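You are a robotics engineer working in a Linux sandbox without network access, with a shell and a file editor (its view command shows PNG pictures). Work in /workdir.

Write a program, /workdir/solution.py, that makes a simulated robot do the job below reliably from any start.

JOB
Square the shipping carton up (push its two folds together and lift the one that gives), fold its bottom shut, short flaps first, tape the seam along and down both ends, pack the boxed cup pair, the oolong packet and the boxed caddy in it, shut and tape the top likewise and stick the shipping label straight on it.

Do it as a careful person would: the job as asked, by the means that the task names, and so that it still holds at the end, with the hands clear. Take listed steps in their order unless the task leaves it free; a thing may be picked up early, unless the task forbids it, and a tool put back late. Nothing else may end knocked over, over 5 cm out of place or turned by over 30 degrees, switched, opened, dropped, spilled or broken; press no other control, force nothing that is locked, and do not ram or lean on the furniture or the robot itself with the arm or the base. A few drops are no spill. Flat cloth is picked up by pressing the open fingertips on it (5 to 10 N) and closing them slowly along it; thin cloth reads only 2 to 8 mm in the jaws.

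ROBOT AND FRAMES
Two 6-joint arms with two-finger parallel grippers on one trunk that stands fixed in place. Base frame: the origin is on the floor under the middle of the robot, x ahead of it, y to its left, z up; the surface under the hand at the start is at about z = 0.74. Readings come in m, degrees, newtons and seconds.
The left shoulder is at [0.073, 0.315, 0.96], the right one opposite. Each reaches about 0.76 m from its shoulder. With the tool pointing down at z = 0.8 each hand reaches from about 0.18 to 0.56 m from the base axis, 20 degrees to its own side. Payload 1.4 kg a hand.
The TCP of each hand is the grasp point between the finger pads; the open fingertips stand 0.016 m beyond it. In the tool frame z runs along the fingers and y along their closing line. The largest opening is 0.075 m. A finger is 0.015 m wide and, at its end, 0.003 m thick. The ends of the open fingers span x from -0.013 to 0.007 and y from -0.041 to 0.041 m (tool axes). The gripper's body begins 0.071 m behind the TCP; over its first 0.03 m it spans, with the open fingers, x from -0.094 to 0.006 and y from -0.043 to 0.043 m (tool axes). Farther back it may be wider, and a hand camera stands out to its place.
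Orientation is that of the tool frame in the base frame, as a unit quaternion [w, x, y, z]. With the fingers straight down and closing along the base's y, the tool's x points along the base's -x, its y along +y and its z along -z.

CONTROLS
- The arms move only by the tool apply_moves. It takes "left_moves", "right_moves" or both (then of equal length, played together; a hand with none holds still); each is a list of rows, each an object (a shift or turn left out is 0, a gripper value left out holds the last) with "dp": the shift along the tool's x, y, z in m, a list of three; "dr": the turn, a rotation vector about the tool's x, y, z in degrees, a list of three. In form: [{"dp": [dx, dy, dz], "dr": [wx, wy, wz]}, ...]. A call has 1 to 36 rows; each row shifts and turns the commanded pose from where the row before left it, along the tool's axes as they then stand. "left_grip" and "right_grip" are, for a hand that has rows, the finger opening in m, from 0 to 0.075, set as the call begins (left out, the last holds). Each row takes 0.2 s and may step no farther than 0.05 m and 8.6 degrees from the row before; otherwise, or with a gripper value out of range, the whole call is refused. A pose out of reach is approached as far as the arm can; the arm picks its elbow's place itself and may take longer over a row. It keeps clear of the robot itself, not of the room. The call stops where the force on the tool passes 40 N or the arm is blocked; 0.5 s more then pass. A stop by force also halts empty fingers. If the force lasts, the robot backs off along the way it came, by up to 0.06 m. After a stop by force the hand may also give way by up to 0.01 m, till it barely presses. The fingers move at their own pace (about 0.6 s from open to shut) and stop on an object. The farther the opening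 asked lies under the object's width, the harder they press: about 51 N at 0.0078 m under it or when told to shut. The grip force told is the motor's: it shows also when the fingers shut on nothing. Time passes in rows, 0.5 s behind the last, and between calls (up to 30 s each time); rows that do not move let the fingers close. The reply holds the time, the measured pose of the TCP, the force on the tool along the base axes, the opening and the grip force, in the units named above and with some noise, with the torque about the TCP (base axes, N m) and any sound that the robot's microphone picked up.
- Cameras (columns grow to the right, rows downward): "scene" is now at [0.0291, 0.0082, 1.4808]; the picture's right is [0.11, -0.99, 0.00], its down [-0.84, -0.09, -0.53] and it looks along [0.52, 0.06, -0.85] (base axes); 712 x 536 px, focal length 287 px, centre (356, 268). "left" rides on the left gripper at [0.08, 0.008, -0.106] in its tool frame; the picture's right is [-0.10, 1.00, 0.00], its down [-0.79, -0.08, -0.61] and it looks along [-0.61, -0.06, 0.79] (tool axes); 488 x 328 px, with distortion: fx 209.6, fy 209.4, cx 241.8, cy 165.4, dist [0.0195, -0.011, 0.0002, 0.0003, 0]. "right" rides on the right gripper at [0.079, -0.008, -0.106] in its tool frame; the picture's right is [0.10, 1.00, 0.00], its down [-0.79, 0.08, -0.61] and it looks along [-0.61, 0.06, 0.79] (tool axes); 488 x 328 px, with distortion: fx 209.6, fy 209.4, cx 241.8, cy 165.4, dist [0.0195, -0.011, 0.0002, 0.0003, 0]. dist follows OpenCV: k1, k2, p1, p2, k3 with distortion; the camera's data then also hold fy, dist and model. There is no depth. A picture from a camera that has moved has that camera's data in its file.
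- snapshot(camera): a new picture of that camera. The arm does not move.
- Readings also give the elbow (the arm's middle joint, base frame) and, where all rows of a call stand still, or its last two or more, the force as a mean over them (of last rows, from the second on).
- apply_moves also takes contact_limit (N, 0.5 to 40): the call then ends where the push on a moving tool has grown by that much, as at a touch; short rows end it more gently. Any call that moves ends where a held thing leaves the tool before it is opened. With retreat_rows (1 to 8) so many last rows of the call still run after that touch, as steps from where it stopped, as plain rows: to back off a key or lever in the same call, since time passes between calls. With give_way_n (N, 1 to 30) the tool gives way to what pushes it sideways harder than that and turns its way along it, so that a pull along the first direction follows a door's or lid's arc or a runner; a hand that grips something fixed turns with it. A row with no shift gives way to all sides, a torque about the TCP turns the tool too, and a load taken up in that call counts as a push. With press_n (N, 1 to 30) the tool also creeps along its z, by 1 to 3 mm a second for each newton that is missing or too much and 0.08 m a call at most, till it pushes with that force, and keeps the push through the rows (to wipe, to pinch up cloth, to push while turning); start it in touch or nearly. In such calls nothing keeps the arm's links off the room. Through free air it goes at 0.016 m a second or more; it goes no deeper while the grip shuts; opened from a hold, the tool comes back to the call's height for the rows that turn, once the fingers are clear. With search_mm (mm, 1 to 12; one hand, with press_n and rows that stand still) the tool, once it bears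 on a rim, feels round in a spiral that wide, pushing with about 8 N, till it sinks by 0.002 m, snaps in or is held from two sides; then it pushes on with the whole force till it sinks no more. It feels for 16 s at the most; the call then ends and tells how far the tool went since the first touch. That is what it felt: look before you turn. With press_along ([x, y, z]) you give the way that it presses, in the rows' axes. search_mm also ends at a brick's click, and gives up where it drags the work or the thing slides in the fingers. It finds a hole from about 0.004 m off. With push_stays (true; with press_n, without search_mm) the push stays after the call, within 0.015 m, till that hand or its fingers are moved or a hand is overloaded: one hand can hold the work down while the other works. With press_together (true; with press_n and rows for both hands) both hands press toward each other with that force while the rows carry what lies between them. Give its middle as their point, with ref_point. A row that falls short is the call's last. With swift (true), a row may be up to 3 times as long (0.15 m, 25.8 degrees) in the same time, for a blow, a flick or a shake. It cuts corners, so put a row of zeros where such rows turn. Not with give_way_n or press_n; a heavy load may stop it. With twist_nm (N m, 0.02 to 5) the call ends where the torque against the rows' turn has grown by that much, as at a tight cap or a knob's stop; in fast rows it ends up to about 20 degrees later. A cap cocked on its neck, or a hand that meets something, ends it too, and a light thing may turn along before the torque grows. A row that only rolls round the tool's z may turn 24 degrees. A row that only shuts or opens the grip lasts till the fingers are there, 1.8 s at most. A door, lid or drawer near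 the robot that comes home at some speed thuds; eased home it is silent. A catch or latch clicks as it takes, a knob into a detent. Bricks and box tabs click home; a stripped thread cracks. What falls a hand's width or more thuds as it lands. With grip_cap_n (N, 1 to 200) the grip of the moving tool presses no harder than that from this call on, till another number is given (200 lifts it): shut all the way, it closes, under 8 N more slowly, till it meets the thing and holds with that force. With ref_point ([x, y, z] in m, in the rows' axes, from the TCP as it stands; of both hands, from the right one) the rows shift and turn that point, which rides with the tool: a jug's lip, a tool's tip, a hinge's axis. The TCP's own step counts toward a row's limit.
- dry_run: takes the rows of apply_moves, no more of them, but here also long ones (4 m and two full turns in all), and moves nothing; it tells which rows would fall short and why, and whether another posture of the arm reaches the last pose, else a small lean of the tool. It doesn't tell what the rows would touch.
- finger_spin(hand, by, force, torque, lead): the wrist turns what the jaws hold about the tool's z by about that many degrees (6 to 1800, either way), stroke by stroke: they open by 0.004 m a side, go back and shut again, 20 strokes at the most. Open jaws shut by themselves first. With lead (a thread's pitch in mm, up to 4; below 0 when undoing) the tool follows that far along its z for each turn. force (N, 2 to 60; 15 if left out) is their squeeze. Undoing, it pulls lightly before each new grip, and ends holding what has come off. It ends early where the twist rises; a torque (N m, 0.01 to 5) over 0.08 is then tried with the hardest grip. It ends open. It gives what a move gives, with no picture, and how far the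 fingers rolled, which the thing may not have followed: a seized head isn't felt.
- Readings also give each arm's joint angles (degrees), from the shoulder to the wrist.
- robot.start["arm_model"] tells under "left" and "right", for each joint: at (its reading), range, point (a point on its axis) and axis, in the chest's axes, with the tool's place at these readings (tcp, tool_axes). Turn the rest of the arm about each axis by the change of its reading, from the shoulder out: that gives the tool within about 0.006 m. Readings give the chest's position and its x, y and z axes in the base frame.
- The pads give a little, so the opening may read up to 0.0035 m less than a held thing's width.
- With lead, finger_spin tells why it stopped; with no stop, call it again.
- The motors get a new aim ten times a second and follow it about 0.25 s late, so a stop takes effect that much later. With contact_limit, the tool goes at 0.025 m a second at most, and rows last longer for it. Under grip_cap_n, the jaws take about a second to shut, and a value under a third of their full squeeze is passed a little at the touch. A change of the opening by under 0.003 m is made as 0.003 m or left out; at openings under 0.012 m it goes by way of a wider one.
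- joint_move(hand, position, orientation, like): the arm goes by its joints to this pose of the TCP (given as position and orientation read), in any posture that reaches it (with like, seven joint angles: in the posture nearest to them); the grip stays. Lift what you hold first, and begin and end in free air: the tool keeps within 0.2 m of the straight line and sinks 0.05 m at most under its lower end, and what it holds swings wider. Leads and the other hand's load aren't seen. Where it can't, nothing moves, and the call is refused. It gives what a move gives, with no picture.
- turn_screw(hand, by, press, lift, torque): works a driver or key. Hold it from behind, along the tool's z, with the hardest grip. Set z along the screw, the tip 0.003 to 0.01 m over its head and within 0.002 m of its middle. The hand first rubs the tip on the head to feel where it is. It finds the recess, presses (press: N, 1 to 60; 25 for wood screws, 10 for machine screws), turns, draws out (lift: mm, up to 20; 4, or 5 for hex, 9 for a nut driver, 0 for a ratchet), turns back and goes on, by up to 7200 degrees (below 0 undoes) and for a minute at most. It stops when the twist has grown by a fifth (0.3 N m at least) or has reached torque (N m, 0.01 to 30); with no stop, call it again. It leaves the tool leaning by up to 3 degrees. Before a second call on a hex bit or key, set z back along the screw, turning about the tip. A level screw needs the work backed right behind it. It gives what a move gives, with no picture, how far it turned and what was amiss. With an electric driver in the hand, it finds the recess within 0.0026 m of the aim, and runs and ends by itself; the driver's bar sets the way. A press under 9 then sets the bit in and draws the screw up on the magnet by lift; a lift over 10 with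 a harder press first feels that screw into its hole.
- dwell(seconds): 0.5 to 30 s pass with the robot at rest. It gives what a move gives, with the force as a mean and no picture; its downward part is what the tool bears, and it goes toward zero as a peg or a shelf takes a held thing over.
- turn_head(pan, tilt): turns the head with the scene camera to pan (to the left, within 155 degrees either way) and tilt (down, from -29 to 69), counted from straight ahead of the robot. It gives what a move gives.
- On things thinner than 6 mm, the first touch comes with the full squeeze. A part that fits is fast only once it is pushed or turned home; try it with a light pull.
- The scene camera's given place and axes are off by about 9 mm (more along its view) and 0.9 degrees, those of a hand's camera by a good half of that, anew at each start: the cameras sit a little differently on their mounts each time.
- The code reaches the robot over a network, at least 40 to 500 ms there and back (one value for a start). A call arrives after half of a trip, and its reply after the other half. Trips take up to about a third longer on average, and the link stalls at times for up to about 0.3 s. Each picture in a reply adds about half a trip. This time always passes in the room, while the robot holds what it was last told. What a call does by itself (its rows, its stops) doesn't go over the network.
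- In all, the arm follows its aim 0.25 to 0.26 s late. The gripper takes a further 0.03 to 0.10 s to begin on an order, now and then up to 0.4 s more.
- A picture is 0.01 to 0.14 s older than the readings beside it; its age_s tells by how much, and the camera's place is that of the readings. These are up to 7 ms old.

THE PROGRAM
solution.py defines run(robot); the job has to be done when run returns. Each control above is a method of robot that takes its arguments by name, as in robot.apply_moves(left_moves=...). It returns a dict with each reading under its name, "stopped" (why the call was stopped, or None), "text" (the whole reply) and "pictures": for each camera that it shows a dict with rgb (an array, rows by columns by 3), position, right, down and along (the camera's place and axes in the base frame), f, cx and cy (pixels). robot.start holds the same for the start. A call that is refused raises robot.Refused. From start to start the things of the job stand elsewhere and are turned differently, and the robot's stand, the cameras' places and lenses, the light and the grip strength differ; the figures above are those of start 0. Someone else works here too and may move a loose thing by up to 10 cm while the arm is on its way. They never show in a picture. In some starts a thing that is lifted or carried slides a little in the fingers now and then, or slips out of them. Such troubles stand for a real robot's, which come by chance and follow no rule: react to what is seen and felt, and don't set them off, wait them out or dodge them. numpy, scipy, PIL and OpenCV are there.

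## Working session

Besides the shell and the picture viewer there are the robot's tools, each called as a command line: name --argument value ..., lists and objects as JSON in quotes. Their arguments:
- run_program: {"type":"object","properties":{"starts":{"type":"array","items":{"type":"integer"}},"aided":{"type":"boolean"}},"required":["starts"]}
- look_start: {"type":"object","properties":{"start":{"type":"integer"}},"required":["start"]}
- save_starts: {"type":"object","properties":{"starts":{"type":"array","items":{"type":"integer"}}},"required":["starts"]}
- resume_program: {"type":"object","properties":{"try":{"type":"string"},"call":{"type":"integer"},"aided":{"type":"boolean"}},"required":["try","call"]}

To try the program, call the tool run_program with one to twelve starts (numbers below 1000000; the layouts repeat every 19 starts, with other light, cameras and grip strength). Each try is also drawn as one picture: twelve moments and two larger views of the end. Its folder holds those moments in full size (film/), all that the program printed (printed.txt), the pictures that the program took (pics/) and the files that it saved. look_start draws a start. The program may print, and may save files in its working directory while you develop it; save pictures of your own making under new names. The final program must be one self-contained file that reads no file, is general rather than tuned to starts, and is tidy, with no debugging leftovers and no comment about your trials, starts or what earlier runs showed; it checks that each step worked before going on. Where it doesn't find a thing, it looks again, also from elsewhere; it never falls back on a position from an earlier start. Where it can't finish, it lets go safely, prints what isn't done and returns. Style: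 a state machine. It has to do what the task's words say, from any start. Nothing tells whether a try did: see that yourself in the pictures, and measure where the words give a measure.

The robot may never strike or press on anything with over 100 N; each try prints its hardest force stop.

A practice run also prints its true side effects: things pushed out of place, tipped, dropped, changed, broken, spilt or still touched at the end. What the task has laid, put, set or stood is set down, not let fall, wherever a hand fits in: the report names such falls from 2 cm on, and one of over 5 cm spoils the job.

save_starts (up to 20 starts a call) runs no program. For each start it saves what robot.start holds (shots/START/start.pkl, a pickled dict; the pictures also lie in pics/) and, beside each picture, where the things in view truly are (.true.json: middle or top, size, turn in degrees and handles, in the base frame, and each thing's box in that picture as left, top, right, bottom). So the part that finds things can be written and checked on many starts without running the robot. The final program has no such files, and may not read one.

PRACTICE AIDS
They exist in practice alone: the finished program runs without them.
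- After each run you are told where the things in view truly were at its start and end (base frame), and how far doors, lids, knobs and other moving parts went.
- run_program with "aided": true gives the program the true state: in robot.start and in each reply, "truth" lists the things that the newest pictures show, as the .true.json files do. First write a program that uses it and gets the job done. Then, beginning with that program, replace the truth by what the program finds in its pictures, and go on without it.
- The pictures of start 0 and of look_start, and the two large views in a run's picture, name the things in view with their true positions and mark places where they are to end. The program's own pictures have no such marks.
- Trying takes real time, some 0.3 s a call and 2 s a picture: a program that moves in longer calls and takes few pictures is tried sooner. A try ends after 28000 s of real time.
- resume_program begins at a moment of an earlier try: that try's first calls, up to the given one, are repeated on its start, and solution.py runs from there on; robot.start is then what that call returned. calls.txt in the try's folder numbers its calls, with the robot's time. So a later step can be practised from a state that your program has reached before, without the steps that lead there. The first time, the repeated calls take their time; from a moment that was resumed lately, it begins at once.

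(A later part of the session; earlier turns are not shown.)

View /workdir/tmp/a.png

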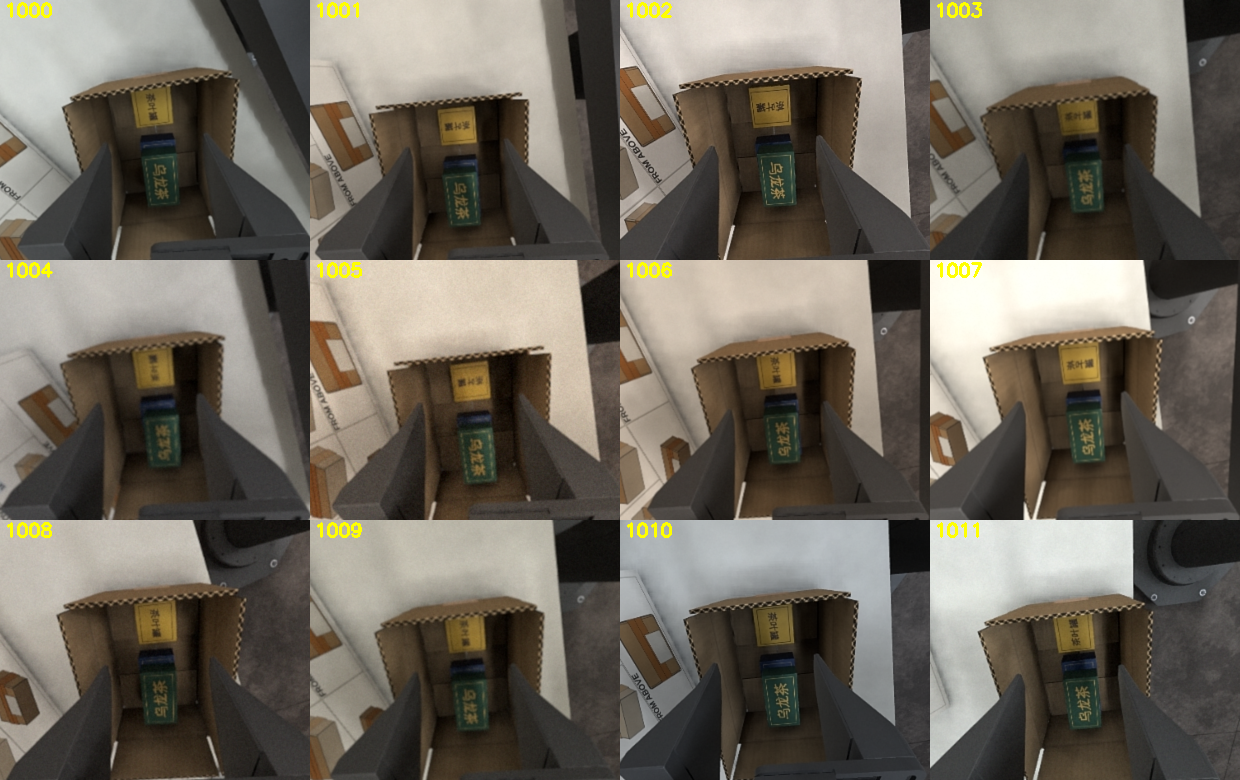

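View /workdir/tmp/b.png

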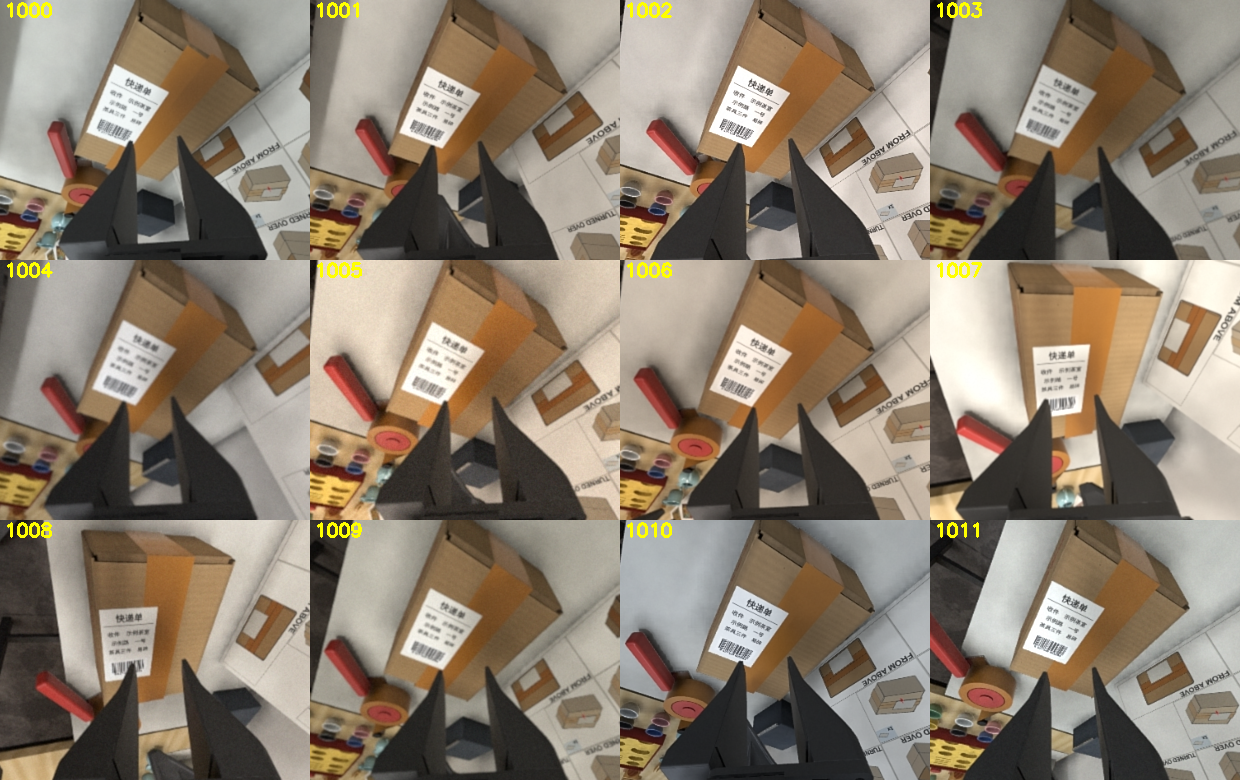

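run_program --starts '[1012,1013,1014,1015,1016,1017,1018,1019,1020,1021,1022,1023]'

```text
start 1012: the program ran to its end; ended at 1436 s after 807 calls; force stops 0; side effects: none; picture: runs/103_start1012/film.png
truly, at the start (base frame, m): shipping carton middle [0.485, 0.125, 0.742], turned -90.0 degrees; boxed cup pair middle [0.399, 0.315, 0.759], turned -71.0 degrees; shipping carton inside top [0.443, 0.125, 0.813], turned -90.0 degrees; oolong packet middle [0.572, 0.315, 0.757], turned -108.0 degrees; boxed caddy middle [0.662, 0.374, 0.76], turned 99.0 degrees; shipping label middle [0.678, -0.285, 0.815], turned -90.0 degrees; shipping carton back bottom flap middle [0.401, -0.015, 0.751], turned to 0.0 degrees (shut 90.0, open 0.0); shipping carton left bottom flap middle [0.405, 0.155, 0.748], turned to 0.0 degrees (shut 90.0, open 0.0); shipping carton front bottom flap middle [0.401, 0.125, 0.742], turned to 0.0 degrees (shut 90.0, open 0.0); shipping carton back wall middle [0.485, -0.015, 0.751], turned to 178.0 degrees (shut 90.0, open 0.0); shipping carton left wall middle [0.485, 0.155, 0.748], turned to 2.0 degrees (shut 90.0, open 0.0); shipping carton left top flap middle [0.565, 0.155, 0.748], turned to 0.0 degrees (shut 90.0, open 0.0); shipping carton back top flap middle [0.569, -0.015, 0.751], turned to 0.0 degrees (shut 90.0, open 0.0); red tape gun middle [0.479, -0.239, 0.769], turned 0.0 degrees; millstone lid middle [0.395, 0.56, 0.752], turned 90.0 degrees; shipping carton front top flap middle [0.569, 0.125, 0.742], turned to 0.0 degrees (shut 90.0, open 0.0)
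truly, at the end (base frame, m): shipping carton middle [0.521, -0.013, 0.79], turned -85.0 degrees; shipping label middle [0.411, -0.024, 0.84], turned 6.0 degrees; tasting cup middle [0.29, -0.45, 0.754], turned 90.0 degrees; tasting cup middle [0.29, -0.53, 0.754], turned 90.0 degrees; tasting cup middle [0.37, -0.45, 0.754], turned 90.0 degrees; tasting cup middle [0.37, -0.53, 0.754], turned 90.0 degrees; tasting cup middle [0.45, -0.45, 0.754], turned 90.0 degrees; millstone lid middle [0.395, 0.56, 0.752], turned 90.0 degrees; tasting cup middle [0.45, -0.53, 0.754], turned 90.0 degrees; infuser basket middle [0.385, 0.65, 0.758], turned 90.0 degrees; red tape gun middle [0.478, -0.239, 0.769], turned 0.0 degrees; little teapot middle [0.539, -0.493, 0.765], turned -82.0 degrees; shipping carton right wall middle [0.458, -0.121, 0.79], turned to 89.9 degrees (shut 90.0, open 0.0); millstone bowl middle [0.525, 0.574, 0.771], turned -30.0 degrees; shipping carton right top flap middle [0.455, -0.086, 0.834], turned to 89.8 degrees (shut 90.0, open 0.0); shipping carton left wall middle [0.439, 0.082, 0.79], turned to 89.9 degrees (shut 90.0, open 0.0)
truly, parts that move: shipping carton back bottom flap turns from 90 (shut) to 0 (open) degrees: 0 at the start, 0 to 90.3 on the way, 90 at the end; shipping carton left bottom flap turns from 90 (shut) to 0 (open) degrees: 0 at the start, -0.1 to 105.1 on the way, 89.7 at the end; shipping carton front bottom flap turns from 90 (shut) to 0 (open) degrees: 0 at the start, 0 to 90.3 on the way, 90 at the end; shipping carton back wall turns from 90 (shut) to 0 (open) degrees: 178 at the start, 45 to 178 on the way, 90.1 at the end; shipping carton left wall turns from 90 (shut) to 0 (open) degrees: 2 at the start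, 2 to 135 on the way, 89.9 at the end; shipping carton left top flap turns from 90 (shut) to 0 (open) degrees: 0 at the start, 0 to 101.3 on the way, 89.8 at the end; shipping carton back top flap turns from 90 (shut) to 0 (open) degrees: 0 at the start, 0 to 90.3 on the way, 90.2 at the end; shipping carton front top flap turns from 90 (shut) to 0 (open) degrees: 0 at the start, -4.4 to 90.3 on the way, 90.2 at the end
the carton is packed, taped and labelled

start 1013: the program ran to its end; ended at 1809 s after 939 calls; force stops 0; side effects: none; picture: runs/103_start1013/film.png
truly, at the start (base frame, m): shipping carton middle [0.329, -0.032, 0.742], turned -94.0 degrees; boxed cup pair middle [0.3, 0.202, 0.759], turned -160.0 degrees; shipping carton inside top [0.287, -0.029, 0.813], turned -94.0 degrees; oolong packet middle [0.421, 0.125, 0.757], turned 171.0 degrees; boxed caddy middle [0.463, 0.236, 0.76], turned 9.0 degrees; shipping label middle [0.581, -0.43, 0.815], turned -91.0 degrees; shipping carton back wall middle [0.318, -0.172, 0.751], turned to 178.0 degrees (shut 90.0, open 0.0); shipping carton back bottom flap middle [0.235, -0.165, 0.751], turned to 0.0 degrees (shut 90.0, open 0.0); shipping carton back top flap middle [0.402, -0.178, 0.751], turned to 0.0 degrees (shut 90.0, open 0.0); shipping carton left wall middle [0.332, -0.002, 0.748], turned to 2.0 degrees (shut 90.0, open 0.0); shipping carton front bottom flap middle [0.246, -0.026, 0.742], turned to 0.0 degrees (shut 90.0, open 0.0); shipping carton left bottom flap middle [0.252, 0.004, 0.748], turned to 0.0 degrees (shut 90.0, open 0.0); shipping carton front top flap middle [0.413, -0.039, 0.742], turned to 0.0 degrees (shut 90.0, open 0.0); shipping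 carton left top flap middle [0.411, -0.009, 0.748], turned to 0.0 degrees (shut 90.0, open 0.0); carton leaflet middle [0.587, -0.035, 0.886], turned -92.0 degrees; millstone lid middle [0.295, 0.41, 0.752], turned 90.0 degrees
truly, at the end (base frame, m): shipping carton middle [0.425, -0.118, 0.79], turned -86.0 degrees; shipping label middle [0.316, -0.122, 0.84], turned 4.0 degrees; millstone lid middle [0.295, 0.41, 0.752], turned 90.0 degrees; infuser basket middle [0.285, 0.5, 0.758], turned 90.0 degrees; crank handle middle [0.285, 0.579, 0.77], turned 90.0 degrees; red tape gun middle [0.379, -0.406, 0.769], turned 2.0 degrees; millstone bowl middle [0.425, 0.424, 0.771], turned -30.0 degrees; shipping carton right top flap middle [0.358, -0.19, 0.834], turned to 89.8 degrees (shut 90.0, open 0.0); tasting cup middle [0.19, -0.6, 0.754], turned 90.0 degrees; shipping carton right wall middle [0.361, -0.225, 0.79], turned to 89.4 degrees (shut 90.0, open 0.0); tasting cup middle [0.27, -0.6, 0.754], turned 90.0 degrees; parts holder middle [0.285, 0.625, 0.757], turned -90.0 degrees; shipping carton back top flap middle [0.317, -0.127, 0.838], turned to 90.0 degrees (shut 90.0, open 0.0); tasting cup middle [0.35, -0.6, 0.754], turned 90.0 degrees; shipping carton back wall middle [0.282, -0.13, 0.79], turned to 90.6 degrees (shut 90.0, open 0.0); tasting cup middle [0.19, -0.68, 0.754], turned 90.0 degrees
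truly, parts that move: shipping carton back wall turns from 90 (shut) to 0 (open) degrees: 178 at the start, 45 to 178 on the way, 90.6 at the end; shipping carton back bottom flap turns from 90 (shut) to 0 (open) degrees: 0 at the start, 0 to 90.3 on the way, 90 at the end; shipping carton back top flap turns from 90 (shut) to 0 (open) degrees: 0 at the start, 0 to 90.3 on the way, 90 at the end; shipping carton left wall turns from 90 (shut) to 0 (open) degrees: 2 at the start, 2 to 135 on the way, 89.4 at the end; shipping carton front bottom flap turns from 90 (shut) to 0 (open) degrees: 0 at the start, 0 to 90.3 on the way, 90 at the end; shipping carton left bottom flap turns from 90 (shut) to 0 (open) degrees: 0 at the start, 0 to 106.1 on the way, 89.7 at the end; shipping carton front top flap turns from 90 (shut) to 0 (open) degrees: 0 at the start, -4.9 to 90.3 on the way, 90.1 at the end; shipping carton left top flap turns from 90 (shut) to 0 (open) degrees: 0 at the start, 0 to 101.4 on the way, 89.8 at the end
the carton is packed, taped and labelled

start 1014: the program ran to its end; ended at 660 s after 228 calls; force stops 0; side effects: none; picture: runs/103_start1014/film.png
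truly, at the start (base frame, m): boxed cup pair middle [0.333, 0.057, 0.759], turned -136.0 degrees; shipping carton inside top [0.292, -0.142, 0.813], turned -153.0 degrees; oolong packet middle [0.437, -0.046, 0.757], turned 150.0 degrees; boxed caddy middle [0.548, -0.096, 0.76], turned 110.0 degrees; shipping label middle [0.13, -0.619, 0.815], turned -134.0 degrees; carton leaflet middle [0.393, -0.412, 0.886], turned -134.0 degrees; shipping carton back top flap middle [0.225, -0.319, 0.751], turned to 0.0 degrees (shut 90.0, open 0.0); shipping carton front top flap middle [0.349, -0.254, 0.742], turned to 0.0 degrees (shut 90.0, open 0.0); shipping carton left top flap middle [0.374, -0.237, 0.748], turned to 0.0 degrees (shut 90.0, open 0.0); shipping carton back wall middle [0.187, -0.244, 0.751], turned to 178.0 degrees (shut 90.0, open 0.0); shipping carton left wall middle [0.338, -0.166, 0.748], turned to 2.0 degrees (shut 90.0, open 0.0); shipping carton back bottom flap middle [0.148, -0.17, 0.751], turned to 0.0 degrees (shut 90.0, open 0.0); shipping carton front bottom flap middle [0.272, -0.105, 0.742], turned to 0.0 degrees (shut 90.0, open 0.0); shipping carton left bottom flap middle [0.301, -0.095, 0.748], turned to 0.0 degrees (shut 90.0, open 0.0); millstone lid middle [0.534, 0.187, 0.752], turned 45.0 degrees; infuser basket middle [0.59, 0.258, 0.758], turned 45.0 degrees
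truly, at the end (base frame, m): boxed cup pair middle [0.333, 0.057, 0.759], turned -136.0 degrees; shipping carton inside top [0.292, -0.142, 0.813], turned -153.0 degrees; oolong packet middle [0.437, -0.046, 0.757], turned 150.0 degrees; boxed caddy middle [0.548, -0.096, 0.76], turned 110.0 degrees; shipping label middle [0.13, -0.619, 0.815], turned -134.0 degrees; carton leaflet middle [0.393, -0.412, 0.886], turned -134.0 degrees; shipping carton back top flap middle [0.225, -0.319, 0.751], turned to 0.0 degrees (shut 90.0, open 0.0); red tape gun middle [0.027, -0.437, 0.769], turned -45.0 degrees; shipping carton back wall middle [0.187, -0.244, 0.751], turned to 178.0 degrees (shut 90.0, open 0.0); label feeder middle [0.154, -0.642, 0.777], turned -134.0 degrees; shipping carton front top flap middle [0.349, -0.254, 0.742], turned to 0.0 degrees (shut 90.0, open 0.0); shipping carton left top flap middle [0.374, -0.237, 0.748], turned to 0.0 degrees (shut 90.0, open 0.0); shipping carton back bottom flap middle [0.148, -0.17, 0.751], turned to 0.0 degrees (shut 90.0, open 0.0); shipping carton left wall middle [0.338, -0.166, 0.748], turned to 2.0 degrees (shut 90.0, open 0.0); shipping carton front bottom flap middle [0.272, -0.105, 0.742], turned to 0.0 degrees (shut 90.0, open 0.0); shipping carton left bottom flap middle [0.301, -0.095, 0.748], turned to 0.0 degrees (shut 90.0, open 0.0)
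truly, parts that move: shipping carton back top flap turns from 90 (shut) to 0 (open) degrees: 0 at the start, 0 to 0 on the way, 0 at the end; shipping carton front top flap turns from 90 (shut) to 0 (open) degrees: 0 at the start, 0 to 0 on the way, 0 at the end; shipping carton left top flap turns from 90 (shut) to 0 (open) degrees: 0 at the start, 0 to 0 on the way, 0 at the end; shipping carton back wall turns from 90 (shut) to 0 (open) degrees: 178 at the start, 178 to 178 on the way, 178 at the end; shipping carton left wall turns from 90 (shut) to 0 (open) degrees: 2 at the start, 2 to 2 on the way, 2 at the end; shipping carton back bottom flap turns from 90 (shut) to 0 (open) degrees: 0 at the start, 0 to 0 on the way, 0 at the end; shipping carton front bottom flap turns from 90 (shut) to 0 (open) degrees: 0 at the start, 0 to 0 on the way, 0 at the end; shipping carton left bottom flap turns from 90 (shut) to 0 (open) degrees: 0 at the start, 0 to 0 on the way, 0 at the end
finding the things: the tape gun is nowhere to be seen
finding the things: the tape gun is nowhere to be seen
finding the things: the tape gun is nowhere to be seen
finding the things: the tape gun is nowhere to be seen
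not done: finding the things, squaring the carton, folding the bottom, taping the bottom, packing, folding the top, taping the top, labelling, putting the tape gun back

start 1015: the program ran to its end; ended at 1767 s after 859 calls; force stops 0; side effects: none; picture: runs/103_start1015/film.png
truly, at the start (base frame, m): shipping carton middle [0.331, 0.105, 0.742], turned -65.0 degrees; boxed cup pair middle [0.346, 0.405, 0.759], turned -32.0 degrees; shipping carton inside top [0.293, 0.087, 0.813], turned -65.0 degrees; oolong packet middle [0.367, 0.287, 0.757], turned 94.0 degrees; boxed caddy middle [0.265, 0.3, 0.76], turned 158.0 degrees; shipping label middle [0.578, -0.268, 0.815], turned -88.0 degrees; shipping carton front bottom flap middle [0.255, 0.069, 0.742], turned to 0.0 degrees (shut 90.0, open 0.0); shipping carton back bottom flap middle [0.315, -0.057, 0.751], turned to 0.0 degrees (shut 90.0, open 0.0); shipping carton left bottom flap middle [0.246, 0.098, 0.748], turned to 0.0 degrees (shut 90.0, open 0.0); shipping carton back wall middle [0.39, -0.021, 0.751], turned to 178.0 degrees (shut 90.0, open 0.0); shipping carton left wall middle [0.318, 0.132, 0.748], turned to 2.0 degrees (shut 90.0, open 0.0); shipping carton left top flap middle [0.39, 0.167, 0.748], turned to 0.0 degrees (shut 90.0, open 0.0); shipping carton front top flap middle [0.407, 0.141, 0.742], turned to 0.0 degrees (shut 90.0, open 0.0); shipping carton back top flap middle [0.466, 0.015, 0.751], turned to 0.0 degrees (shut 90.0, open 0.0); carton leaflet middle [0.587, 0.202, 0.886], turned -86.0 degrees; red tape gun middle [0.379, -0.24, 0.769], turned 0.0 degrees
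truly, at the end (base frame, m): shipping carton middle [0.462, -0.025, 0.79], turned -85.0 degrees; shipping label middle [0.353, -0.027, 0.84], turned 5.0 degrees; tasting cup middle [0.19, -0.45, 0.754], turned 90.0 degrees; tasting cup middle [0.27, -0.45, 0.754], turned 90.0 degrees; tasting cup middle [0.19, -0.53, 0.754], turned 90.0 degrees; tasting cup middle [0.27, -0.53, 0.754], turned 90.0 degrees; tasting cup middle [0.35, -0.45, 0.754], turned 90.0 degrees; millstone lid middle [0.295, 0.56, 0.752], turned 90.0 degrees; tasting cup middle [0.35, -0.53, 0.754], turned 90.0 degrees; little teapot middle [0.439, -0.494, 0.765], turned -82.0 degrees; red tape gun middle [0.382, -0.24, 0.769], turned -1.0 degrees; millstone bowl middle [0.425, 0.574, 0.771], turned -30.0 degrees; shipping carton right wall middle [0.4, -0.133, 0.79], turned to 89.9 degrees (shut 90.0, open 0.0); shipping carton right top flap middle [0.397, -0.097, 0.834], turned to 89.8 degrees (shut 90.0, open 0.0); little teapot lid middle [0.445, -0.61, 0.754], turned 90.0 degrees; shipping carton back top flap middle [0.355, -0.035, 0.838], turned to 90.1 degrees (shut 90.0, open 0.0)
truly, parts that move: shipping carton front bottom flap turns from 90 (shut) to 0 (open) degrees: 0 at the start, 0 to 90.3 on the way, 90 at the end; shipping carton back bottom flap turns from 90 (shut) to 0 (open) degrees: 0 at the start, 0 to 90.3 on the way, 90 at the end; shipping carton left bottom flap turns from 90 (shut) to 0 (open) degrees: 0 at the start, 0 to 105.9 on the way, 89.6 at the end; shipping carton back wall turns from 90 (shut) to 0 (open) degrees: 178 at the start, 45 to 178 on the way, 90.1 at the end; shipping carton left wall turns from 90 (shut) to 0 (open) degrees: 2 at the start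, 2 to 135 on the way, 89.9 at the end; shipping carton left top flap turns from 90 (shut) to 0 (open) degrees: 0 at the start, 0 to 101.4 on the way, 89.8 at the end; shipping carton front top flap turns from 90 (shut) to 0 (open) degrees: 0 at the start, -4.6 to 90.3 on the way, 90.1 at the end; shipping carton back top flap turns from 90 (shut) to 0 (open) degrees: 0 at the start, 0 to 90.3 on the way, 90.1 at the end
the carton is packed, taped and labelled

start 1016: the program ran to its end; ended at 1552 s after 810 calls; force stops 0; side effects: none; picture: runs/103_start1016/film.png
truly, at the start (base frame, m): shipping carton middle [0.416, -0.017, 0.742], turned -82.0 degrees; boxed cup pair middle [0.382, 0.282, 0.759], turned 160.0 degrees; shipping carton inside top [0.374, -0.023, 0.813], turned -82.0 degrees; oolong packet middle [0.361, 0.174, 0.757], turned 26.0 degrees; boxed caddy middle [0.503, 0.284, 0.76], turned -13.0 degrees; shipping label middle [0.631, -0.425, 0.815], turned -91.0 degrees; infuser basket middle [0.335, 0.5, 0.758], turned 90.0 degrees; crank handle middle [0.335, 0.579, 0.77], turned 90.0 degrees; millstone lid middle [0.345, 0.41, 0.752], turned 90.0 degrees; shipping carton back bottom flap middle [0.352, -0.168, 0.751], turned to 0.0 degrees (shut 90.0, open 0.0); shipping carton front bottom flap middle [0.333, -0.029, 0.742], turned to 0.0 degrees (shut 90.0, open 0.0); shipping carton left bottom flap middle [0.333, 0.001, 0.748], turned to 0.0 degrees (shut 90.0, open 0.0); parts holder middle [0.335, 0.625, 0.757], turned -90.0 degrees; shipping carton back wall middle [0.435, -0.156, 0.751], turned to 178.0 degrees (shut 90.0, open 0.0); millstone bowl middle [0.475, 0.424, 0.771], turned -30.0 degrees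; shipping carton left wall middle [0.412, 0.012, 0.748], turned to 2.0 degrees (shut 90.0, open 0.0)
truly, at the end (base frame, m): shipping carton middle [0.478, -0.081, 0.79], turned -85.0 degrees; shipping label middle [0.371, -0.086, 0.84], turned 5.0 degrees; millstone lid middle [0.345, 0.41, 0.752], turned 90.0 degrees; infuser basket middle [0.335, 0.5, 0.758], turned 90.0 degrees; crank handle middle [0.335, 0.579, 0.77], turned 90.0 degrees; tasting cup middle [0.24, -0.6, 0.754], turned 90.0 degrees; red tape gun middle [0.431, -0.363, 0.769], turned 3.0 degrees; tasting cup middle [0.32, -0.6, 0.754], turned 90.0 degrees; millstone bowl middle [0.475, 0.424, 0.771], turned -30.0 degrees; parts holder middle [0.335, 0.625, 0.757], turned -90.0 degrees; shipping carton right wall middle [0.415, -0.189, 0.79], turned to 90.0 degrees (shut 90.0, open 0.0); shipping carton right top flap middle [0.413, -0.153, 0.834], turned to 89.8 degrees (shut 90.0, open 0.0); tasting cup middle [0.4, -0.6, 0.754], turned 90.0 degrees; tasting cup middle [0.24, -0.68, 0.754], turned 90.0 degrees; shipping carton back top flap middle [0.371, -0.09, 0.838], turned to 90.1 degrees (shut 90.0, open 0.0); tasting cup middle [0.32, -0.68, 0.754], turned 90.0 degrees
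truly, parts that move: shipping carton back bottom flap turns from 90 (shut) to 0 (open) degrees: 0 at the start, 0 to 90.3 on the way, 90 at the end; shipping carton front bottom flap turns from 90 (shut) to 0 (open) degrees: 0 at the start, 0 to 90.4 on the way, 90 at the end; shipping carton left bottom flap turns from 90 (shut) to 0 (open) degrees: 0 at the start, 0 to 106 on the way, 89.7 at the end; shipping carton back wall turns from 90 (shut) to 0 (open) degrees: 178 at the start, 45 to 178 on the way, 90 at the end; shipping carton left wall turns from 90 (shut) to 0 (open) degrees: 2 at the start, 2 to 135 on the way, 90 at the end; shipping carton left top flap turns from 90 (shut) to 0 (open) degrees: 0 at the start, 0 to 101.3 on the way, 89.8 at the end; shipping carton front top flap turns from 90 (shut) to 0 (open) degrees: 0 at the start, -4.4 to 90.3 on the way, 90.1 at the end; shipping carton back top flap turns from 90 (shut) to 0 (open) degrees: 0 at the start, 0 to 90.4 on the way, 90.1 at the end
folding the bottom: the oolong packet is not where it was
the carton is packed, taped and labelled

start 1017: the program ran to its end; ended at 1491 s after 766 calls; force stops 0; side effects: none; picture: runs/103_start1017/film.png
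truly, at the start (base frame, m): shipping carton middle [0.485, 0.075, 0.742], turned -90.0 degrees; boxed cup pair middle [0.584, 0.243, 0.759], turned -38.0 degrees; shipping carton inside top [0.443, 0.075, 0.813], turned -90.0 degrees; oolong packet middle [0.469, 0.321, 0.757], turned 71.0 degrees; boxed caddy middle [0.639, 0.344, 0.76], turned -95.0 degrees; shipping label middle [0.678, -0.335, 0.815], turned -90.0 degrees; shipping carton back bottom flap middle [0.401, -0.065, 0.751], turned to 0.0 degrees (shut 90.0, open 0.0); shipping carton front bottom flap middle [0.401, 0.075, 0.742], turned to 0.0 degrees (shut 90.0, open 0.0); shipping carton left bottom flap middle [0.405, 0.105, 0.748], turned to 0.0 degrees (shut 90.0, open 0.0); shipping carton back wall middle [0.485, -0.065, 0.751], turned to 178.0 degrees (shut 90.0, open 0.0); shipping carton left wall middle [0.485, 0.105, 0.748], turned to 2.0 degrees (shut 90.0, open 0.0); millstone lid middle [0.395, 0.51, 0.752], turned 90.0 degrees; shipping carton back top flap middle [0.569, -0.065, 0.751], turned to 0.0 degrees (shut 90.0, open 0.0); shipping carton left top flap middle [0.565, 0.105, 0.748], turned to 0.0 degrees (shut 90.0, open 0.0); red tape gun middle [0.479, -0.289, 0.769], turned 0.0 degrees; millstone bowl middle [0.525, 0.524, 0.771], turned -30.0 degrees
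truly, at the end (base frame, m): shipping carton middle [0.51, 0.024, 0.79], turned -84.0 degrees; shipping label middle [0.406, 0.014, 0.84], turned 6.0 degrees; tasting cup middle [0.29, -0.5, 0.754], turned 90.0 degrees; tasting cup middle [0.37, -0.5, 0.754], turned 90.0 degrees; tasting cup middle [0.29, -0.58, 0.754], turned 90.0 degrees; millstone lid middle [0.395, 0.51, 0.752], turned 90.0 degrees; tasting cup middle [0.37, -0.58, 0.754], turned 90.0 degrees; tasting cup middle [0.45, -0.5, 0.754], turned 90.0 degrees; infuser basket middle [0.385, 0.6, 0.758], turned 90.0 degrees; tasting cup middle [0.45, -0.58, 0.754], turned 90.0 degrees; red tape gun middle [0.501, -0.29, 0.769], turned -2.0 degrees; millstone bowl middle [0.525, 0.524, 0.771], turned -30.0 degrees; little teapot middle [0.539, -0.543, 0.765], turned -82.0 degrees; shipping carton left wall middle [0.428, 0.118, 0.79], turned to 90.0 degrees (shut 90.0, open 0.0); shipping carton left top flap middle [0.432, 0.082, 0.834], turned to 89.8 degrees (shut 90.0, open 0.0); shipping carton right wall middle [0.448, -0.085, 0.79], turned to 90.0 degrees (shut 90.0, open 0.0)
truly, parts that move: shipping carton back bottom flap turns from 90 (shut) to 0 (open) degrees: 0 at the start, 0 to 90.4 on the way, 90 at the end; shipping carton front bottom flap turns from 90 (shut) to 0 (open) degrees: 0 at the start, 0 to 90.3 on the way, 90 at the end; shipping carton left bottom flap turns from 90 (shut) to 0 (open) degrees: 0 at the start, -0.1 to 105.4 on the way, 89.7 at the end; shipping carton back wall turns from 90 (shut) to 0 (open) degrees: 178 at the start, 45 to 178 on the way, 90 at the end; shipping carton left wall turns from 90 (shut) to 0 (open) degrees: 2 at the start, 2 to 135 on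 the way, 90 at the end; shipping carton back top flap turns from 90 (shut) to 0 (open) degrees: 0 at the start, 0 to 90.3 on the way, 90.1 at the end; shipping carton left top flap turns from 90 (shut) to 0 (open) degrees: 0 at the start, 0 to 101.4 on the way, 89.8 at the end; shipping carton front top flap turns from 90 (shut) to 0 (open) degrees: 0 at the start, -6.6 to 90.4 on the way, 90.1 at the end
the carton is packed, taped and labelled

start 1018: the program ran to its end; ended at 1764 s after 898 calls; force stops 0; side effects: none; picture: runs/103_start1018/film.png
truly, at the start (base frame, m): shipping carton middle [0.373, 0.114, 0.742], turned -89.0 degrees; boxed cup pair middle [0.375, 0.378, 0.759], turned 131.0 degrees; shipping carton inside top [0.331, 0.113, 0.813], turned -89.0 degrees; oolong packet middle [0.57, 0.375, 0.757], turned -46.0 degrees; boxed caddy middle [0.366, 0.268, 0.76], turned -126.0 degrees; shipping label middle [0.583, -0.34, 0.815], turned -87.0 degrees; shipping carton back bottom flap middle [0.293, -0.028, 0.751], turned to 0.0 degrees (shut 90.0, open 0.0); shipping carton back wall middle [0.376, -0.026, 0.751], turned to 178.0 degrees (shut 90.0, open 0.0); shipping carton front bottom flap middle [0.29, 0.112, 0.742], turned to 0.0 degrees (shut 90.0, open 0.0); shipping carton left bottom flap middle [0.293, 0.142, 0.748], turned to 0.0 degrees (shut 90.0, open 0.0); shipping carton left wall middle [0.373, 0.144, 0.748], turned to 2.0 degrees (shut 90.0, open 0.0); shipping carton back top flap middle [0.46, -0.024, 0.751], turned to 0.0 degrees (shut 90.0, open 0.0); shipping carton front top flap middle [0.457, 0.116, 0.742], turned to 0.0 degrees (shut 90.0, open 0.0); shipping carton left top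 flap middle [0.453, 0.146, 0.748], turned to 0.0 degrees (shut 90.0, open 0.0); red tape gun middle [0.378, -0.23, 0.769], turned 1.0 degrees; millstone lid middle [0.295, 0.51, 0.752], turned 90.0 degrees
truly, at the end (base frame, m): shipping carton middle [0.475, -0.012, 0.79], turned -86.0 degrees; shipping label middle [0.368, -0.019, 0.84], turned 4.0 degrees; tasting cup middle [0.19, -0.5, 0.754], turned 90.0 degrees; tasting cup middle [0.27, -0.5, 0.754], turned 90.0 degrees; millstone lid middle [0.295, 0.51, 0.752], turned 90.0 degrees; tasting cup middle [0.35, -0.5, 0.754], turned 90.0 degrees; tasting cup middle [0.19, -0.58, 0.754], turned 90.0 degrees; tasting cup middle [0.27, -0.58, 0.754], turned 90.0 degrees; infuser basket middle [0.285, 0.6, 0.758], turned 90.0 degrees; tasting cup middle [0.35, -0.58, 0.754], turned 90.0 degrees; millstone bowl middle [0.425, 0.524, 0.771], turned -30.0 degrees; red tape gun middle [0.379, -0.229, 0.769], turned 1.0 degrees; little teapot middle [0.439, -0.544, 0.765], turned -82.0 degrees; shipping carton right wall middle [0.411, -0.121, 0.79], turned to 87.7 degrees (shut 90.0, open 0.0); shipping carton right top flap middle [0.407, -0.086, 0.834], turned to 89.8 degrees (shut 90.0, open 0.0); parts holder middle [0.285, 0.725, 0.757], turned -90.0 degrees
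truly, parts that move: shipping carton back bottom flap turns from 90 (shut) to 0 (open) degrees: 0 at the start, 0 to 90.3 on the way, 90 at the end; shipping carton back wall turns from 90 (shut) to 0 (open) degrees: 178 at the start, 45 to 178 on the way, 92.3 at the end; shipping carton front bottom flap turns from 90 (shut) to 0 (open) degrees: 0 at the start, 0 to 90.3 on the way, 90 at the end; shipping carton left bottom flap turns from 90 (shut) to 0 (open) degrees: 0 at the start, 0 to 106.3 on the way, 89.7 at the end; shipping carton left wall turns from 90 (shut) to 0 (open) degrees: 2 at the start, 2 to 135 on the way, 87.7 at the end; shipping carton back top flap turns from 90 (shut) to 0 (open) degrees: 0 at the start, 0 to 90.3 on the way, 90 at the end; shipping carton front top flap turns from 90 (shut) to 0 (open) degrees: 0 at the start, -6.4 to 90.3 on the way, 90.1 at the end; shipping carton left top flap turns from 90 (shut) to 0 (open) degrees: 0 at the start, 0 to 101.3 on the way, 89.8 at the end
squaring the carton: what the right hand held has slipped out
squaring the carton: what the left hand held has slipped out
squaring the carton: what the left hand held has slipped out
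packing: what the left hand held has slipped out
packing: what the left hand held has slipped out
the carton is packed, taped and labelled

start 1019: the program ran to its end; ended at 1905 s after 954 calls; force stops 0; side effects: none; picture: runs/103_start1019/film.png
truly, at the start (base frame, m): boxed cup pair middle [0.235, 0.18, 0.759], turned -90.0 degrees; shipping carton inside top [0.293, -0.025, 0.813], turned -90.0 degrees; oolong packet middle [0.317, 0.211, 0.757], turned 65.0 degrees; boxed caddy middle [0.458, 0.201, 0.76], turned -139.0 degrees; shipping label middle [0.528, -0.435, 0.815], turned -90.0 degrees; crank handle middle [0.235, 0.579, 0.77], turned 90.0 degrees; infuser basket middle [0.235, 0.5, 0.758], turned 90.0 degrees; millstone bowl middle [0.375, 0.424, 0.771], turned -30.0 degrees; brewer base middle [0.365, 0.605, 0.749], turned -90.0 degrees; parts holder middle [0.235, 0.625, 0.757], turned -90.0 degrees; shipping carton back wall middle [0.335, -0.165, 0.751], turned to 178.0 degrees (shut 90.0, open 0.0); millstone lid middle [0.245, 0.41, 0.752], turned 90.0 degrees; shipping carton back bottom flap middle [0.251, -0.165, 0.751], turned to 0.0 degrees (shut 90.0, open 0.0); lid knob middle [0.465, 0.56, 0.75], turned 90.0 degrees; brewer cup middle [0.465, 0.48, 0.754], turned 90.0 degrees; shipping carton back top flap middle [0.419, -0.165, 0.751], turned to 0.0 degrees (shut 90.0, open 0.0)
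truly, at the end (base frame, m): shipping carton middle [0.427, -0.131, 0.79], turned -87.0 degrees; shipping label middle [0.317, -0.131, 0.84], turned 3.0 degrees; millstone lid middle [0.245, 0.41, 0.752], turned 90.0 degrees; infuser basket middle [0.235, 0.5, 0.758], turned 90.0 degrees; red tape gun middle [0.33, -0.392, 0.769], turned -1.0 degrees; crank handle middle [0.235, 0.579, 0.77], turned 90.0 degrees; millstone bowl middle [0.375, 0.424, 0.771], turned -30.0 degrees; shipping carton right top flap middle [0.358, -0.203, 0.834], turned to 89.8 degrees (shut 90.0, open 0.0); shipping carton right wall middle [0.361, -0.238, 0.79], turned to 89.0 degrees (shut 90.0, open 0.0); tasting cup middle [0.22, -0.6, 0.754], turned 90.0 degrees; tasting cup middle [0.14, -0.6, 0.754], turned 90.0 degrees; tasting cup middle [0.3, -0.6, 0.754], turned 90.0 degrees; shipping carton back top flap middle [0.319, -0.14, 0.838], turned to 90.1 degrees (shut 90.0, open 0.0); parts holder middle [0.235, 0.625, 0.757], turned -90.0 degrees; shipping carton back wall middle [0.283, -0.142, 0.79], turned to 91.0 degrees (shut 90.0, open 0.0); brewer base middle [0.365, 0.605, 0.749], turned -90.0 degrees
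truly, parts that move: shipping carton back wall turns from 90 (shut) to 0 (open) degrees: 178 at the start, 45 to 178 on the way, 91 at the end; shipping carton back bottom flap turns from 90 (shut) to 0 (open) degrees: 0 at the start, 0 to 90.3 on the way, 90 at the end; shipping carton back top flap turns from 90 (shut) to 0 (open) degrees: 0 at the start, 0 to 90.3 on the way, 90.1 at the end; shipping carton left top flap turns from 90 (shut) to 0 (open) degrees: 0 at the start, 0 to 101.3 on the way, 89.8 at the end; shipping carton front top flap turns from 90 (shut) to 0 (open) degrees: 0 at the start, -4.7 to 90.3 on the way, 90.1 at the end; shipping carton left wall turns from 90 (shut) to 0 (open) degrees: 2 at the start, 2 to 135 on the way, 89 at the end; shipping carton left bottom flap turns from 90 (shut) to 0 (open) degrees: 0 at the start, 0 to 105.4 on the way, 89.7 at the end; shipping carton front bottom flap turns from 90 (shut) to 0 (open) degrees: 0 at the start, 0 to 90.3 on the way, 90 at the end
packing: the oolong packet is not where it was
the carton is packed, taped and labelled

start 1020: the program ran to its end; ended at 2236 s after 989 calls; force stops 0; side effects: none; picture: runs/103_start1020/film.png
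truly, at the start (base frame, m): shipping carton middle [0.314, 0.033, 0.742], turned -90.0 degrees; boxed cup pair middle [0.307, 0.403, 0.759], turned -68.0 degrees; shipping carton inside top [0.272, 0.033, 0.813], turned -90.0 degrees; oolong packet middle [0.216, 0.206, 0.757], turned -74.0 degrees; boxed caddy middle [0.419, 0.283, 0.76], turned 53.0 degrees; shipping label middle [0.537, -0.267, 0.815], turned -90.0 degrees; shipping carton front bottom flap middle [0.23, 0.033, 0.742], turned to 0.0 degrees (shut 90.0, open 0.0); shipping carton left bottom flap middle [0.234, 0.063, 0.748], turned to 0.0 degrees (shut 90.0, open 0.0); shipping carton back bottom flap middle [0.23, -0.107, 0.751], turned to 0.0 degrees (shut 90.0, open 0.0); shipping carton left wall middle [0.314, 0.063, 0.748], turned to 2.0 degrees (shut 90.0, open 0.0); shipping carton back wall middle [0.313, -0.107, 0.751], turned to 178.0 degrees (shut 90.0, open 0.0); shipping carton left top flap middle [0.394, 0.063, 0.748], turned to 0.0 degrees (shut 90.0, open 0.0); shipping carton front top flap middle [0.398, 0.033, 0.742], turned to 0.0 degrees (shut 90.0, open 0.0); shipping carton back top flap middle [0.397, -0.107, 0.751], turned to 0.0 degrees (shut 90.0, open 0.0); carton leaflet middle [0.559, 0.095, 0.886], turned -88.0 degrees; millstone bowl middle [0.375, 0.524, 0.771], turned -30.0 degrees
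truly, at the end (base frame, m): shipping carton middle [0.412, -0.068, 0.79], turned -85.0 degrees; shipping label middle [0.302, -0.073, 0.84], turned 6.0 degrees; millstone lid middle [0.245, 0.51, 0.752], turned 90.0 degrees; tasting cup middle [0.22, -0.5, 0.754], turned 90.0 degrees; tasting cup middle [0.14, -0.5, 0.754], turned 90.0 degrees; tasting cup middle [0.3, -0.5, 0.754], turned 90.0 degrees; infuser basket middle [0.235, 0.6, 0.758], turned 90.0 degrees; millstone bowl middle [0.375, 0.524, 0.771], turned -30.0 degrees; tasting cup middle [0.22, -0.58, 0.754], turned 90.0 degrees; tasting cup middle [0.14, -0.58, 0.754], turned 90.0 degrees; red tape gun middle [0.323, -0.273, 0.769], turned 2.0 degrees; tasting cup middle [0.3, -0.58, 0.754], turned 90.0 degrees; crank handle middle [0.235, 0.679, 0.77], turned 90.0 degrees; little teapot middle [0.389, -0.543, 0.765], turned -82.0 degrees; shipping carton right wall middle [0.349, -0.176, 0.79], turned to 89.9 degrees (shut 90.0, open 0.0); shipping carton right top flap middle [0.346, -0.14, 0.834], turned to 89.8 degrees (shut 90.0, open 0.0)
truly, parts that move: shipping carton front bottom flap turns from 90 (shut) to 0 (open) degrees: 0 at the start, 0 to 90.3 on the way, 90 at the end; shipping carton left bottom flap turns from 90 (shut) to 0 (open) degrees: 0 at the start, 0 to 105.6 on the way, 89.6 at the end; shipping carton back bottom flap turns from 90 (shut) to 0 (open) degrees: 0 at the start, -1 to 90.3 on the way, 90 at the end; shipping carton left wall turns from 90 (shut) to 0 (open) degrees: 2 at the start, 2 to 135 on the way, 89.9 at the end; shipping carton back wall turns from 90 (shut) to 0 (open) degrees: 178 at the start, 45 to 178 on the way, 90.1 at the end; shipping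 carton left top flap turns from 90 (shut) to 0 (open) degrees: 0 at the start, 0 to 101.3 on the way, 89.8 at the end; shipping carton front top flap turns from 90 (shut) to 0 (open) degrees: 0 at the start, -4.6 to 90.3 on the way, 90.1 at the end; shipping carton back top flap turns from 90 (shut) to 0 (open) degrees: 0 at the start, 0 to 90.4 on the way, 90.1 at the end
squaring the carton: the oolong packet is not where it was
squaring the carton: the carton has not opened
packing: what the left hand held has slipped out
packing: what the left hand held has slipped out
the carton is packed, taped and labelled

start 1021: the program ran to its end; ended at 1571 s after 863 calls; force stops 0; side effects: none; picture: runs/103_start1021/film.png
truly, at the start (base frame, m): shipping carton middle [0.324, 0.212, 0.742], turned -60.0 degrees; boxed cup pair middle [0.287, 0.46, 0.759], turned -79.0 degrees; shipping carton inside top [0.287, 0.191, 0.813], turned -60.0 degrees; oolong packet middle [0.381, 0.47, 0.757], turned 79.0 degrees; boxed caddy middle [0.541, 0.418, 0.76], turned 18.0 degrees; shipping label middle [0.577, -0.243, 0.815], turned -89.0 degrees; shipping carton back bottom flap middle [0.321, 0.049, 0.751], turned to 0.0 degrees (shut 90.0, open 0.0); shipping carton left top flap middle [0.378, 0.278, 0.748], turned to 0.0 degrees (shut 90.0, open 0.0); shipping carton left wall middle [0.309, 0.238, 0.748], turned to 2.0 degrees (shut 90.0, open 0.0); shipping carton back wall middle [0.394, 0.091, 0.751], turned to 178.0 degrees (shut 90.0, open 0.0); shipping carton front bottom flap middle [0.251, 0.17, 0.742], turned to 0.0 degrees (shut 90.0, open 0.0); shipping carton left bottom flap middle [0.239, 0.198, 0.748], turned to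 0.0 degrees (shut 90.0, open 0.0); shipping carton front top flap middle [0.396, 0.254, 0.742], turned to 0.0 degrees (shut 90.0, open 0.0); shipping carton back top flap middle [0.466, 0.133, 0.751], turned to 0.0 degrees (shut 90.0, open 0.0); millstone lid middle [0.295, 0.61, 0.752], turned 90.0 degrees; red tape gun middle [0.379, -0.19, 0.769], turned 0.0 degrees
truly, at the end (base frame, m): shipping carton middle [0.481, 0.028, 0.79], turned -85.0 degrees; shipping label middle [0.372, 0.023, 0.84], turned 5.0 degrees; tasting cup middle [0.19, -0.4, 0.754], turned 90.0 degrees; tasting cup middle [0.27, -0.4, 0.754], turned 90.0 degrees; tasting cup middle [0.19, -0.48, 0.754], turned 90.0 degrees; tasting cup middle [0.27, -0.48, 0.754], turned 90.0 degrees; tasting cup middle [0.35, -0.4, 0.754], turned 90.0 degrees; tasting cup middle [0.35, -0.48, 0.754], turned 90.0 degrees; millstone lid middle [0.295, 0.61, 0.752], turned 90.0 degrees; little teapot middle [0.439, -0.444, 0.765], turned -82.0 degrees; millstone bowl middle [0.425, 0.624, 0.771], turned -30.0 degrees; red tape gun middle [0.379, -0.189, 0.769], turned 1.0 degrees; little teapot lid middle [0.445, -0.56, 0.754], turned 90.0 degrees; infuser basket middle [0.285, 0.7, 0.758], turned 90.0 degrees; shipping carton left wall middle [0.401, 0.124, 0.79], turned to 90.0 degrees (shut 90.0, open 0.0); lined presentation box middle [0.28, -0.7, 0.759], turned -90.0 degrees
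truly, parts that move: shipping carton back bottom flap turns from 90 (shut) to 0 (open) degrees: 0 at the start, -1.5 to 90.3 on the way, 90 at the end; shipping carton left top flap turns from 90 (shut) to 0 (open) degrees: 0 at the start, 0 to 101.3 on the way, 89.8 at the end; shipping carton left wall turns from 90 (shut) to 0 (open) degrees: 2 at the start, 2 to 135 on the way, 90 at the end; shipping carton back wall turns from 90 (shut) to 0 (open) degrees: 178 at the start, 45 to 178 on the way, 90 at the end; shipping carton front bottom flap turns from 90 (shut) to 0 (open) degrees: 0 at the start, 0 to 90.3 on the way, 90 at the end; shipping carton left bottom flap turns from 90 (shut) to 0 (open) degrees: 0 at the start, 0 to 105.4 on the way, 89.7 at the end; shipping carton front top flap turns from 90 (shut) to 0 (open) degrees: 0 at the start, -6.1 to 90.3 on the way, 90.1 at the end; shipping carton back top flap turns from 90 (shut) to 0 (open) degrees: 0 at the start, 0 to 90.3 on the way, 90.2 at the end
packing: the boxed cup pair lies on another side
packing: the boxed cup pair is not where it was
packing: what the left hand held has slipped out
packing: what the left hand held has slipped out
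packing: what the left hand held has slipped out
the carton is packed, taped and labelled

start 1022: the program ran to its end; ended at 1717 s after 973 calls; force stops 0; side effects: none; picture: runs/103_start1022/film.png
truly, at the start (base frame, m): shipping carton middle [0.402, 0.172, 0.742], turned -78.0 degrees; boxed cup pair middle [0.343, 0.381, 0.759], turned 157.0 degrees; shipping carton inside top [0.361, 0.163, 0.813], turned -78.0 degrees; oolong packet middle [0.322, 0.499, 0.757], turned -164.0 degrees; boxed caddy middle [0.521, 0.469, 0.76], turned -132.0 degrees; shipping label middle [0.633, -0.228, 0.815], turned -89.0 degrees; shipping carton back bottom flap middle [0.35, 0.017, 0.751], turned to 0.0 degrees (shut 90.0, open 0.0); shipping carton front bottom flap middle [0.32, 0.154, 0.742], turned to 0.0 degrees (shut 90.0, open 0.0); shipping carton left bottom flap middle [0.317, 0.184, 0.748], turned to 0.0 degrees (shut 90.0, open 0.0); shipping carton back wall middle [0.432, 0.035, 0.751], turned to 178.0 degrees (shut 90.0, open 0.0); shipping carton left wall middle [0.395, 0.201, 0.748], turned to 2.0 degrees (shut 90.0, open 0.0); millstone lid middle [0.345, 0.61, 0.752], turned 90.0 degrees; shipping carton left top flap middle [0.473, 0.218, 0.748], turned to 0.0 degrees (shut 90.0, open 0.0); shipping carton back top flap middle [0.513, 0.053, 0.751], turned to 0.0 degrees (shut 90.0, open 0.0); millstone bowl middle [0.475, 0.624, 0.771], turned -30.0 degrees; shipping carton front top flap middle [0.484, 0.19, 0.742], turned to 0.0 degrees (shut 90.0, open 0.0)
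truly, at the end (base frame, m): shipping carton middle [0.504, 0.03, 0.79], turned -85.0 degrees; shipping label middle [0.393, 0.018, 0.84], turned 5.0 degrees; tasting cup middle [0.24, -0.4, 0.754], turned 90.0 degrees; tasting cup middle [0.24, -0.48, 0.754], turned 90.0 degrees; tasting cup middle [0.32, -0.4, 0.754], turned 90.0 degrees; tasting cup middle [0.32, -0.48, 0.754], turned 90.0 degrees; tasting cup middle [0.4, -0.4, 0.754], turned 90.0 degrees; tasting cup middle [0.4, -0.48, 0.754], turned 90.0 degrees; millstone lid middle [0.345, 0.61, 0.752], turned 90.0 degrees; little teapot middle [0.489, -0.444, 0.765], turned -82.0 degrees; shipping carton left wall middle [0.423, 0.125, 0.79], turned to 90.0 degrees (shut 90.0, open 0.0); lined presentation box middle [0.33, -0.7, 0.759], turned -90.0 degrees; red tape gun middle [0.43, -0.181, 0.769], turned 1.0 degrees; millstone bowl middle [0.475, 0.624, 0.771], turned -30.0 degrees; little teapot lid middle [0.495, -0.56, 0.754], turned 90.0 degrees; shipping carton left top flap middle [0.426, 0.09, 0.834], turned to 89.8 degrees (shut 90.0, open 0.0)
truly, parts that move: shipping carton back bottom flap turns from 90 (shut) to 0 (open) degrees: 0 at the start, 0 to 90.3 on the way, 90 at the end; shipping carton front bottom flap turns from 90 (shut) to 0 (open) degrees: 0 at the start, 0 to 90.3 on the way, 90 at the end; shipping carton left bottom flap turns from 90 (shut) to 0 (open) degrees: 0 at the start, 0 to 106.3 on the way, 89.7 at the end; shipping carton back wall turns from 90 (shut) to 0 (open) degrees: 178 at the start, 45 to 178 on the way, 90 at the end; shipping carton left wall turns from 90 (shut) to 0 (open) degrees: 2 at the start, 2 to 135 on the way, 90 at the end; shipping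 carton left top flap turns from 90 (shut) to 0 (open) degrees: 0 at the start, 0 to 101.3 on the way, 89.8 at the end; shipping carton back top flap turns from 90 (shut) to 0 (open) degrees: 0 at the start, 0 to 90.4 on the way, 90.1 at the end; shipping carton front top flap turns from 90 (shut) to 0 (open) degrees: 0 at the start, -3.9 to 90.3 on the way, 90.1 at the end
folding the bottom: what the left hand held has slipped out
packing: what the left hand held has slipped out
packing: what the left hand held has slipped out
packing: what the left hand held has slipped out
packing: what the left hand held has slipped out
the carton is packed, taped and labelled

start 1023: the program ran to its end; ended at 1438 s after 772 calls; force stops 0; side effects: none; picture: runs/103_start1023/film.png
truly, at the start (base frame, m): shipping carton middle [0.313, 0.048, 0.742], turned -106.0 degrees; boxed cup pair middle [0.254, 0.289, 0.759], turned 83.0 degrees; shipping carton inside top [0.273, 0.06, 0.813], turned -106.0 degrees; oolong packet middle [0.356, 0.345, 0.757], turned 108.0 degrees; boxed caddy middle [0.407, 0.223, 0.76], turned -2.0 degrees; shipping label middle [0.532, -0.317, 0.815], turned -94.0 degrees; shipping carton back wall middle [0.275, -0.087, 0.751], turned to 178.0 degrees (shut 90.0, open 0.0); shipping carton back bottom flap middle [0.195, -0.064, 0.751], turned to 0.0 degrees (shut 90.0, open 0.0); shipping carton front bottom flap middle [0.233, 0.071, 0.742], turned to 0.0 degrees (shut 90.0, open 0.0); shipping carton left wall middle [0.322, 0.077, 0.748], turned to 2.0 degrees (shut 90.0, open 0.0); shipping carton back top flap middle [0.356, -0.109, 0.751], turned to 0.0 degrees (shut 90.0, open 0.0); shipping carton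 left bottom flap middle [0.245, 0.099, 0.748], turned to 0.0 degrees (shut 90.0, open 0.0); shipping carton front top flap middle [0.394, 0.025, 0.742], turned to 0.0 degrees (shut 90.0, open 0.0); shipping carton left top flap middle [0.398, 0.055, 0.748], turned to 0.0 degrees (shut 90.0, open 0.0); carton leaflet middle [0.551, 0.13, 0.886], turned -86.0 degrees; red tape gun middle [0.332, -0.294, 0.769], turned -1.0 degrees
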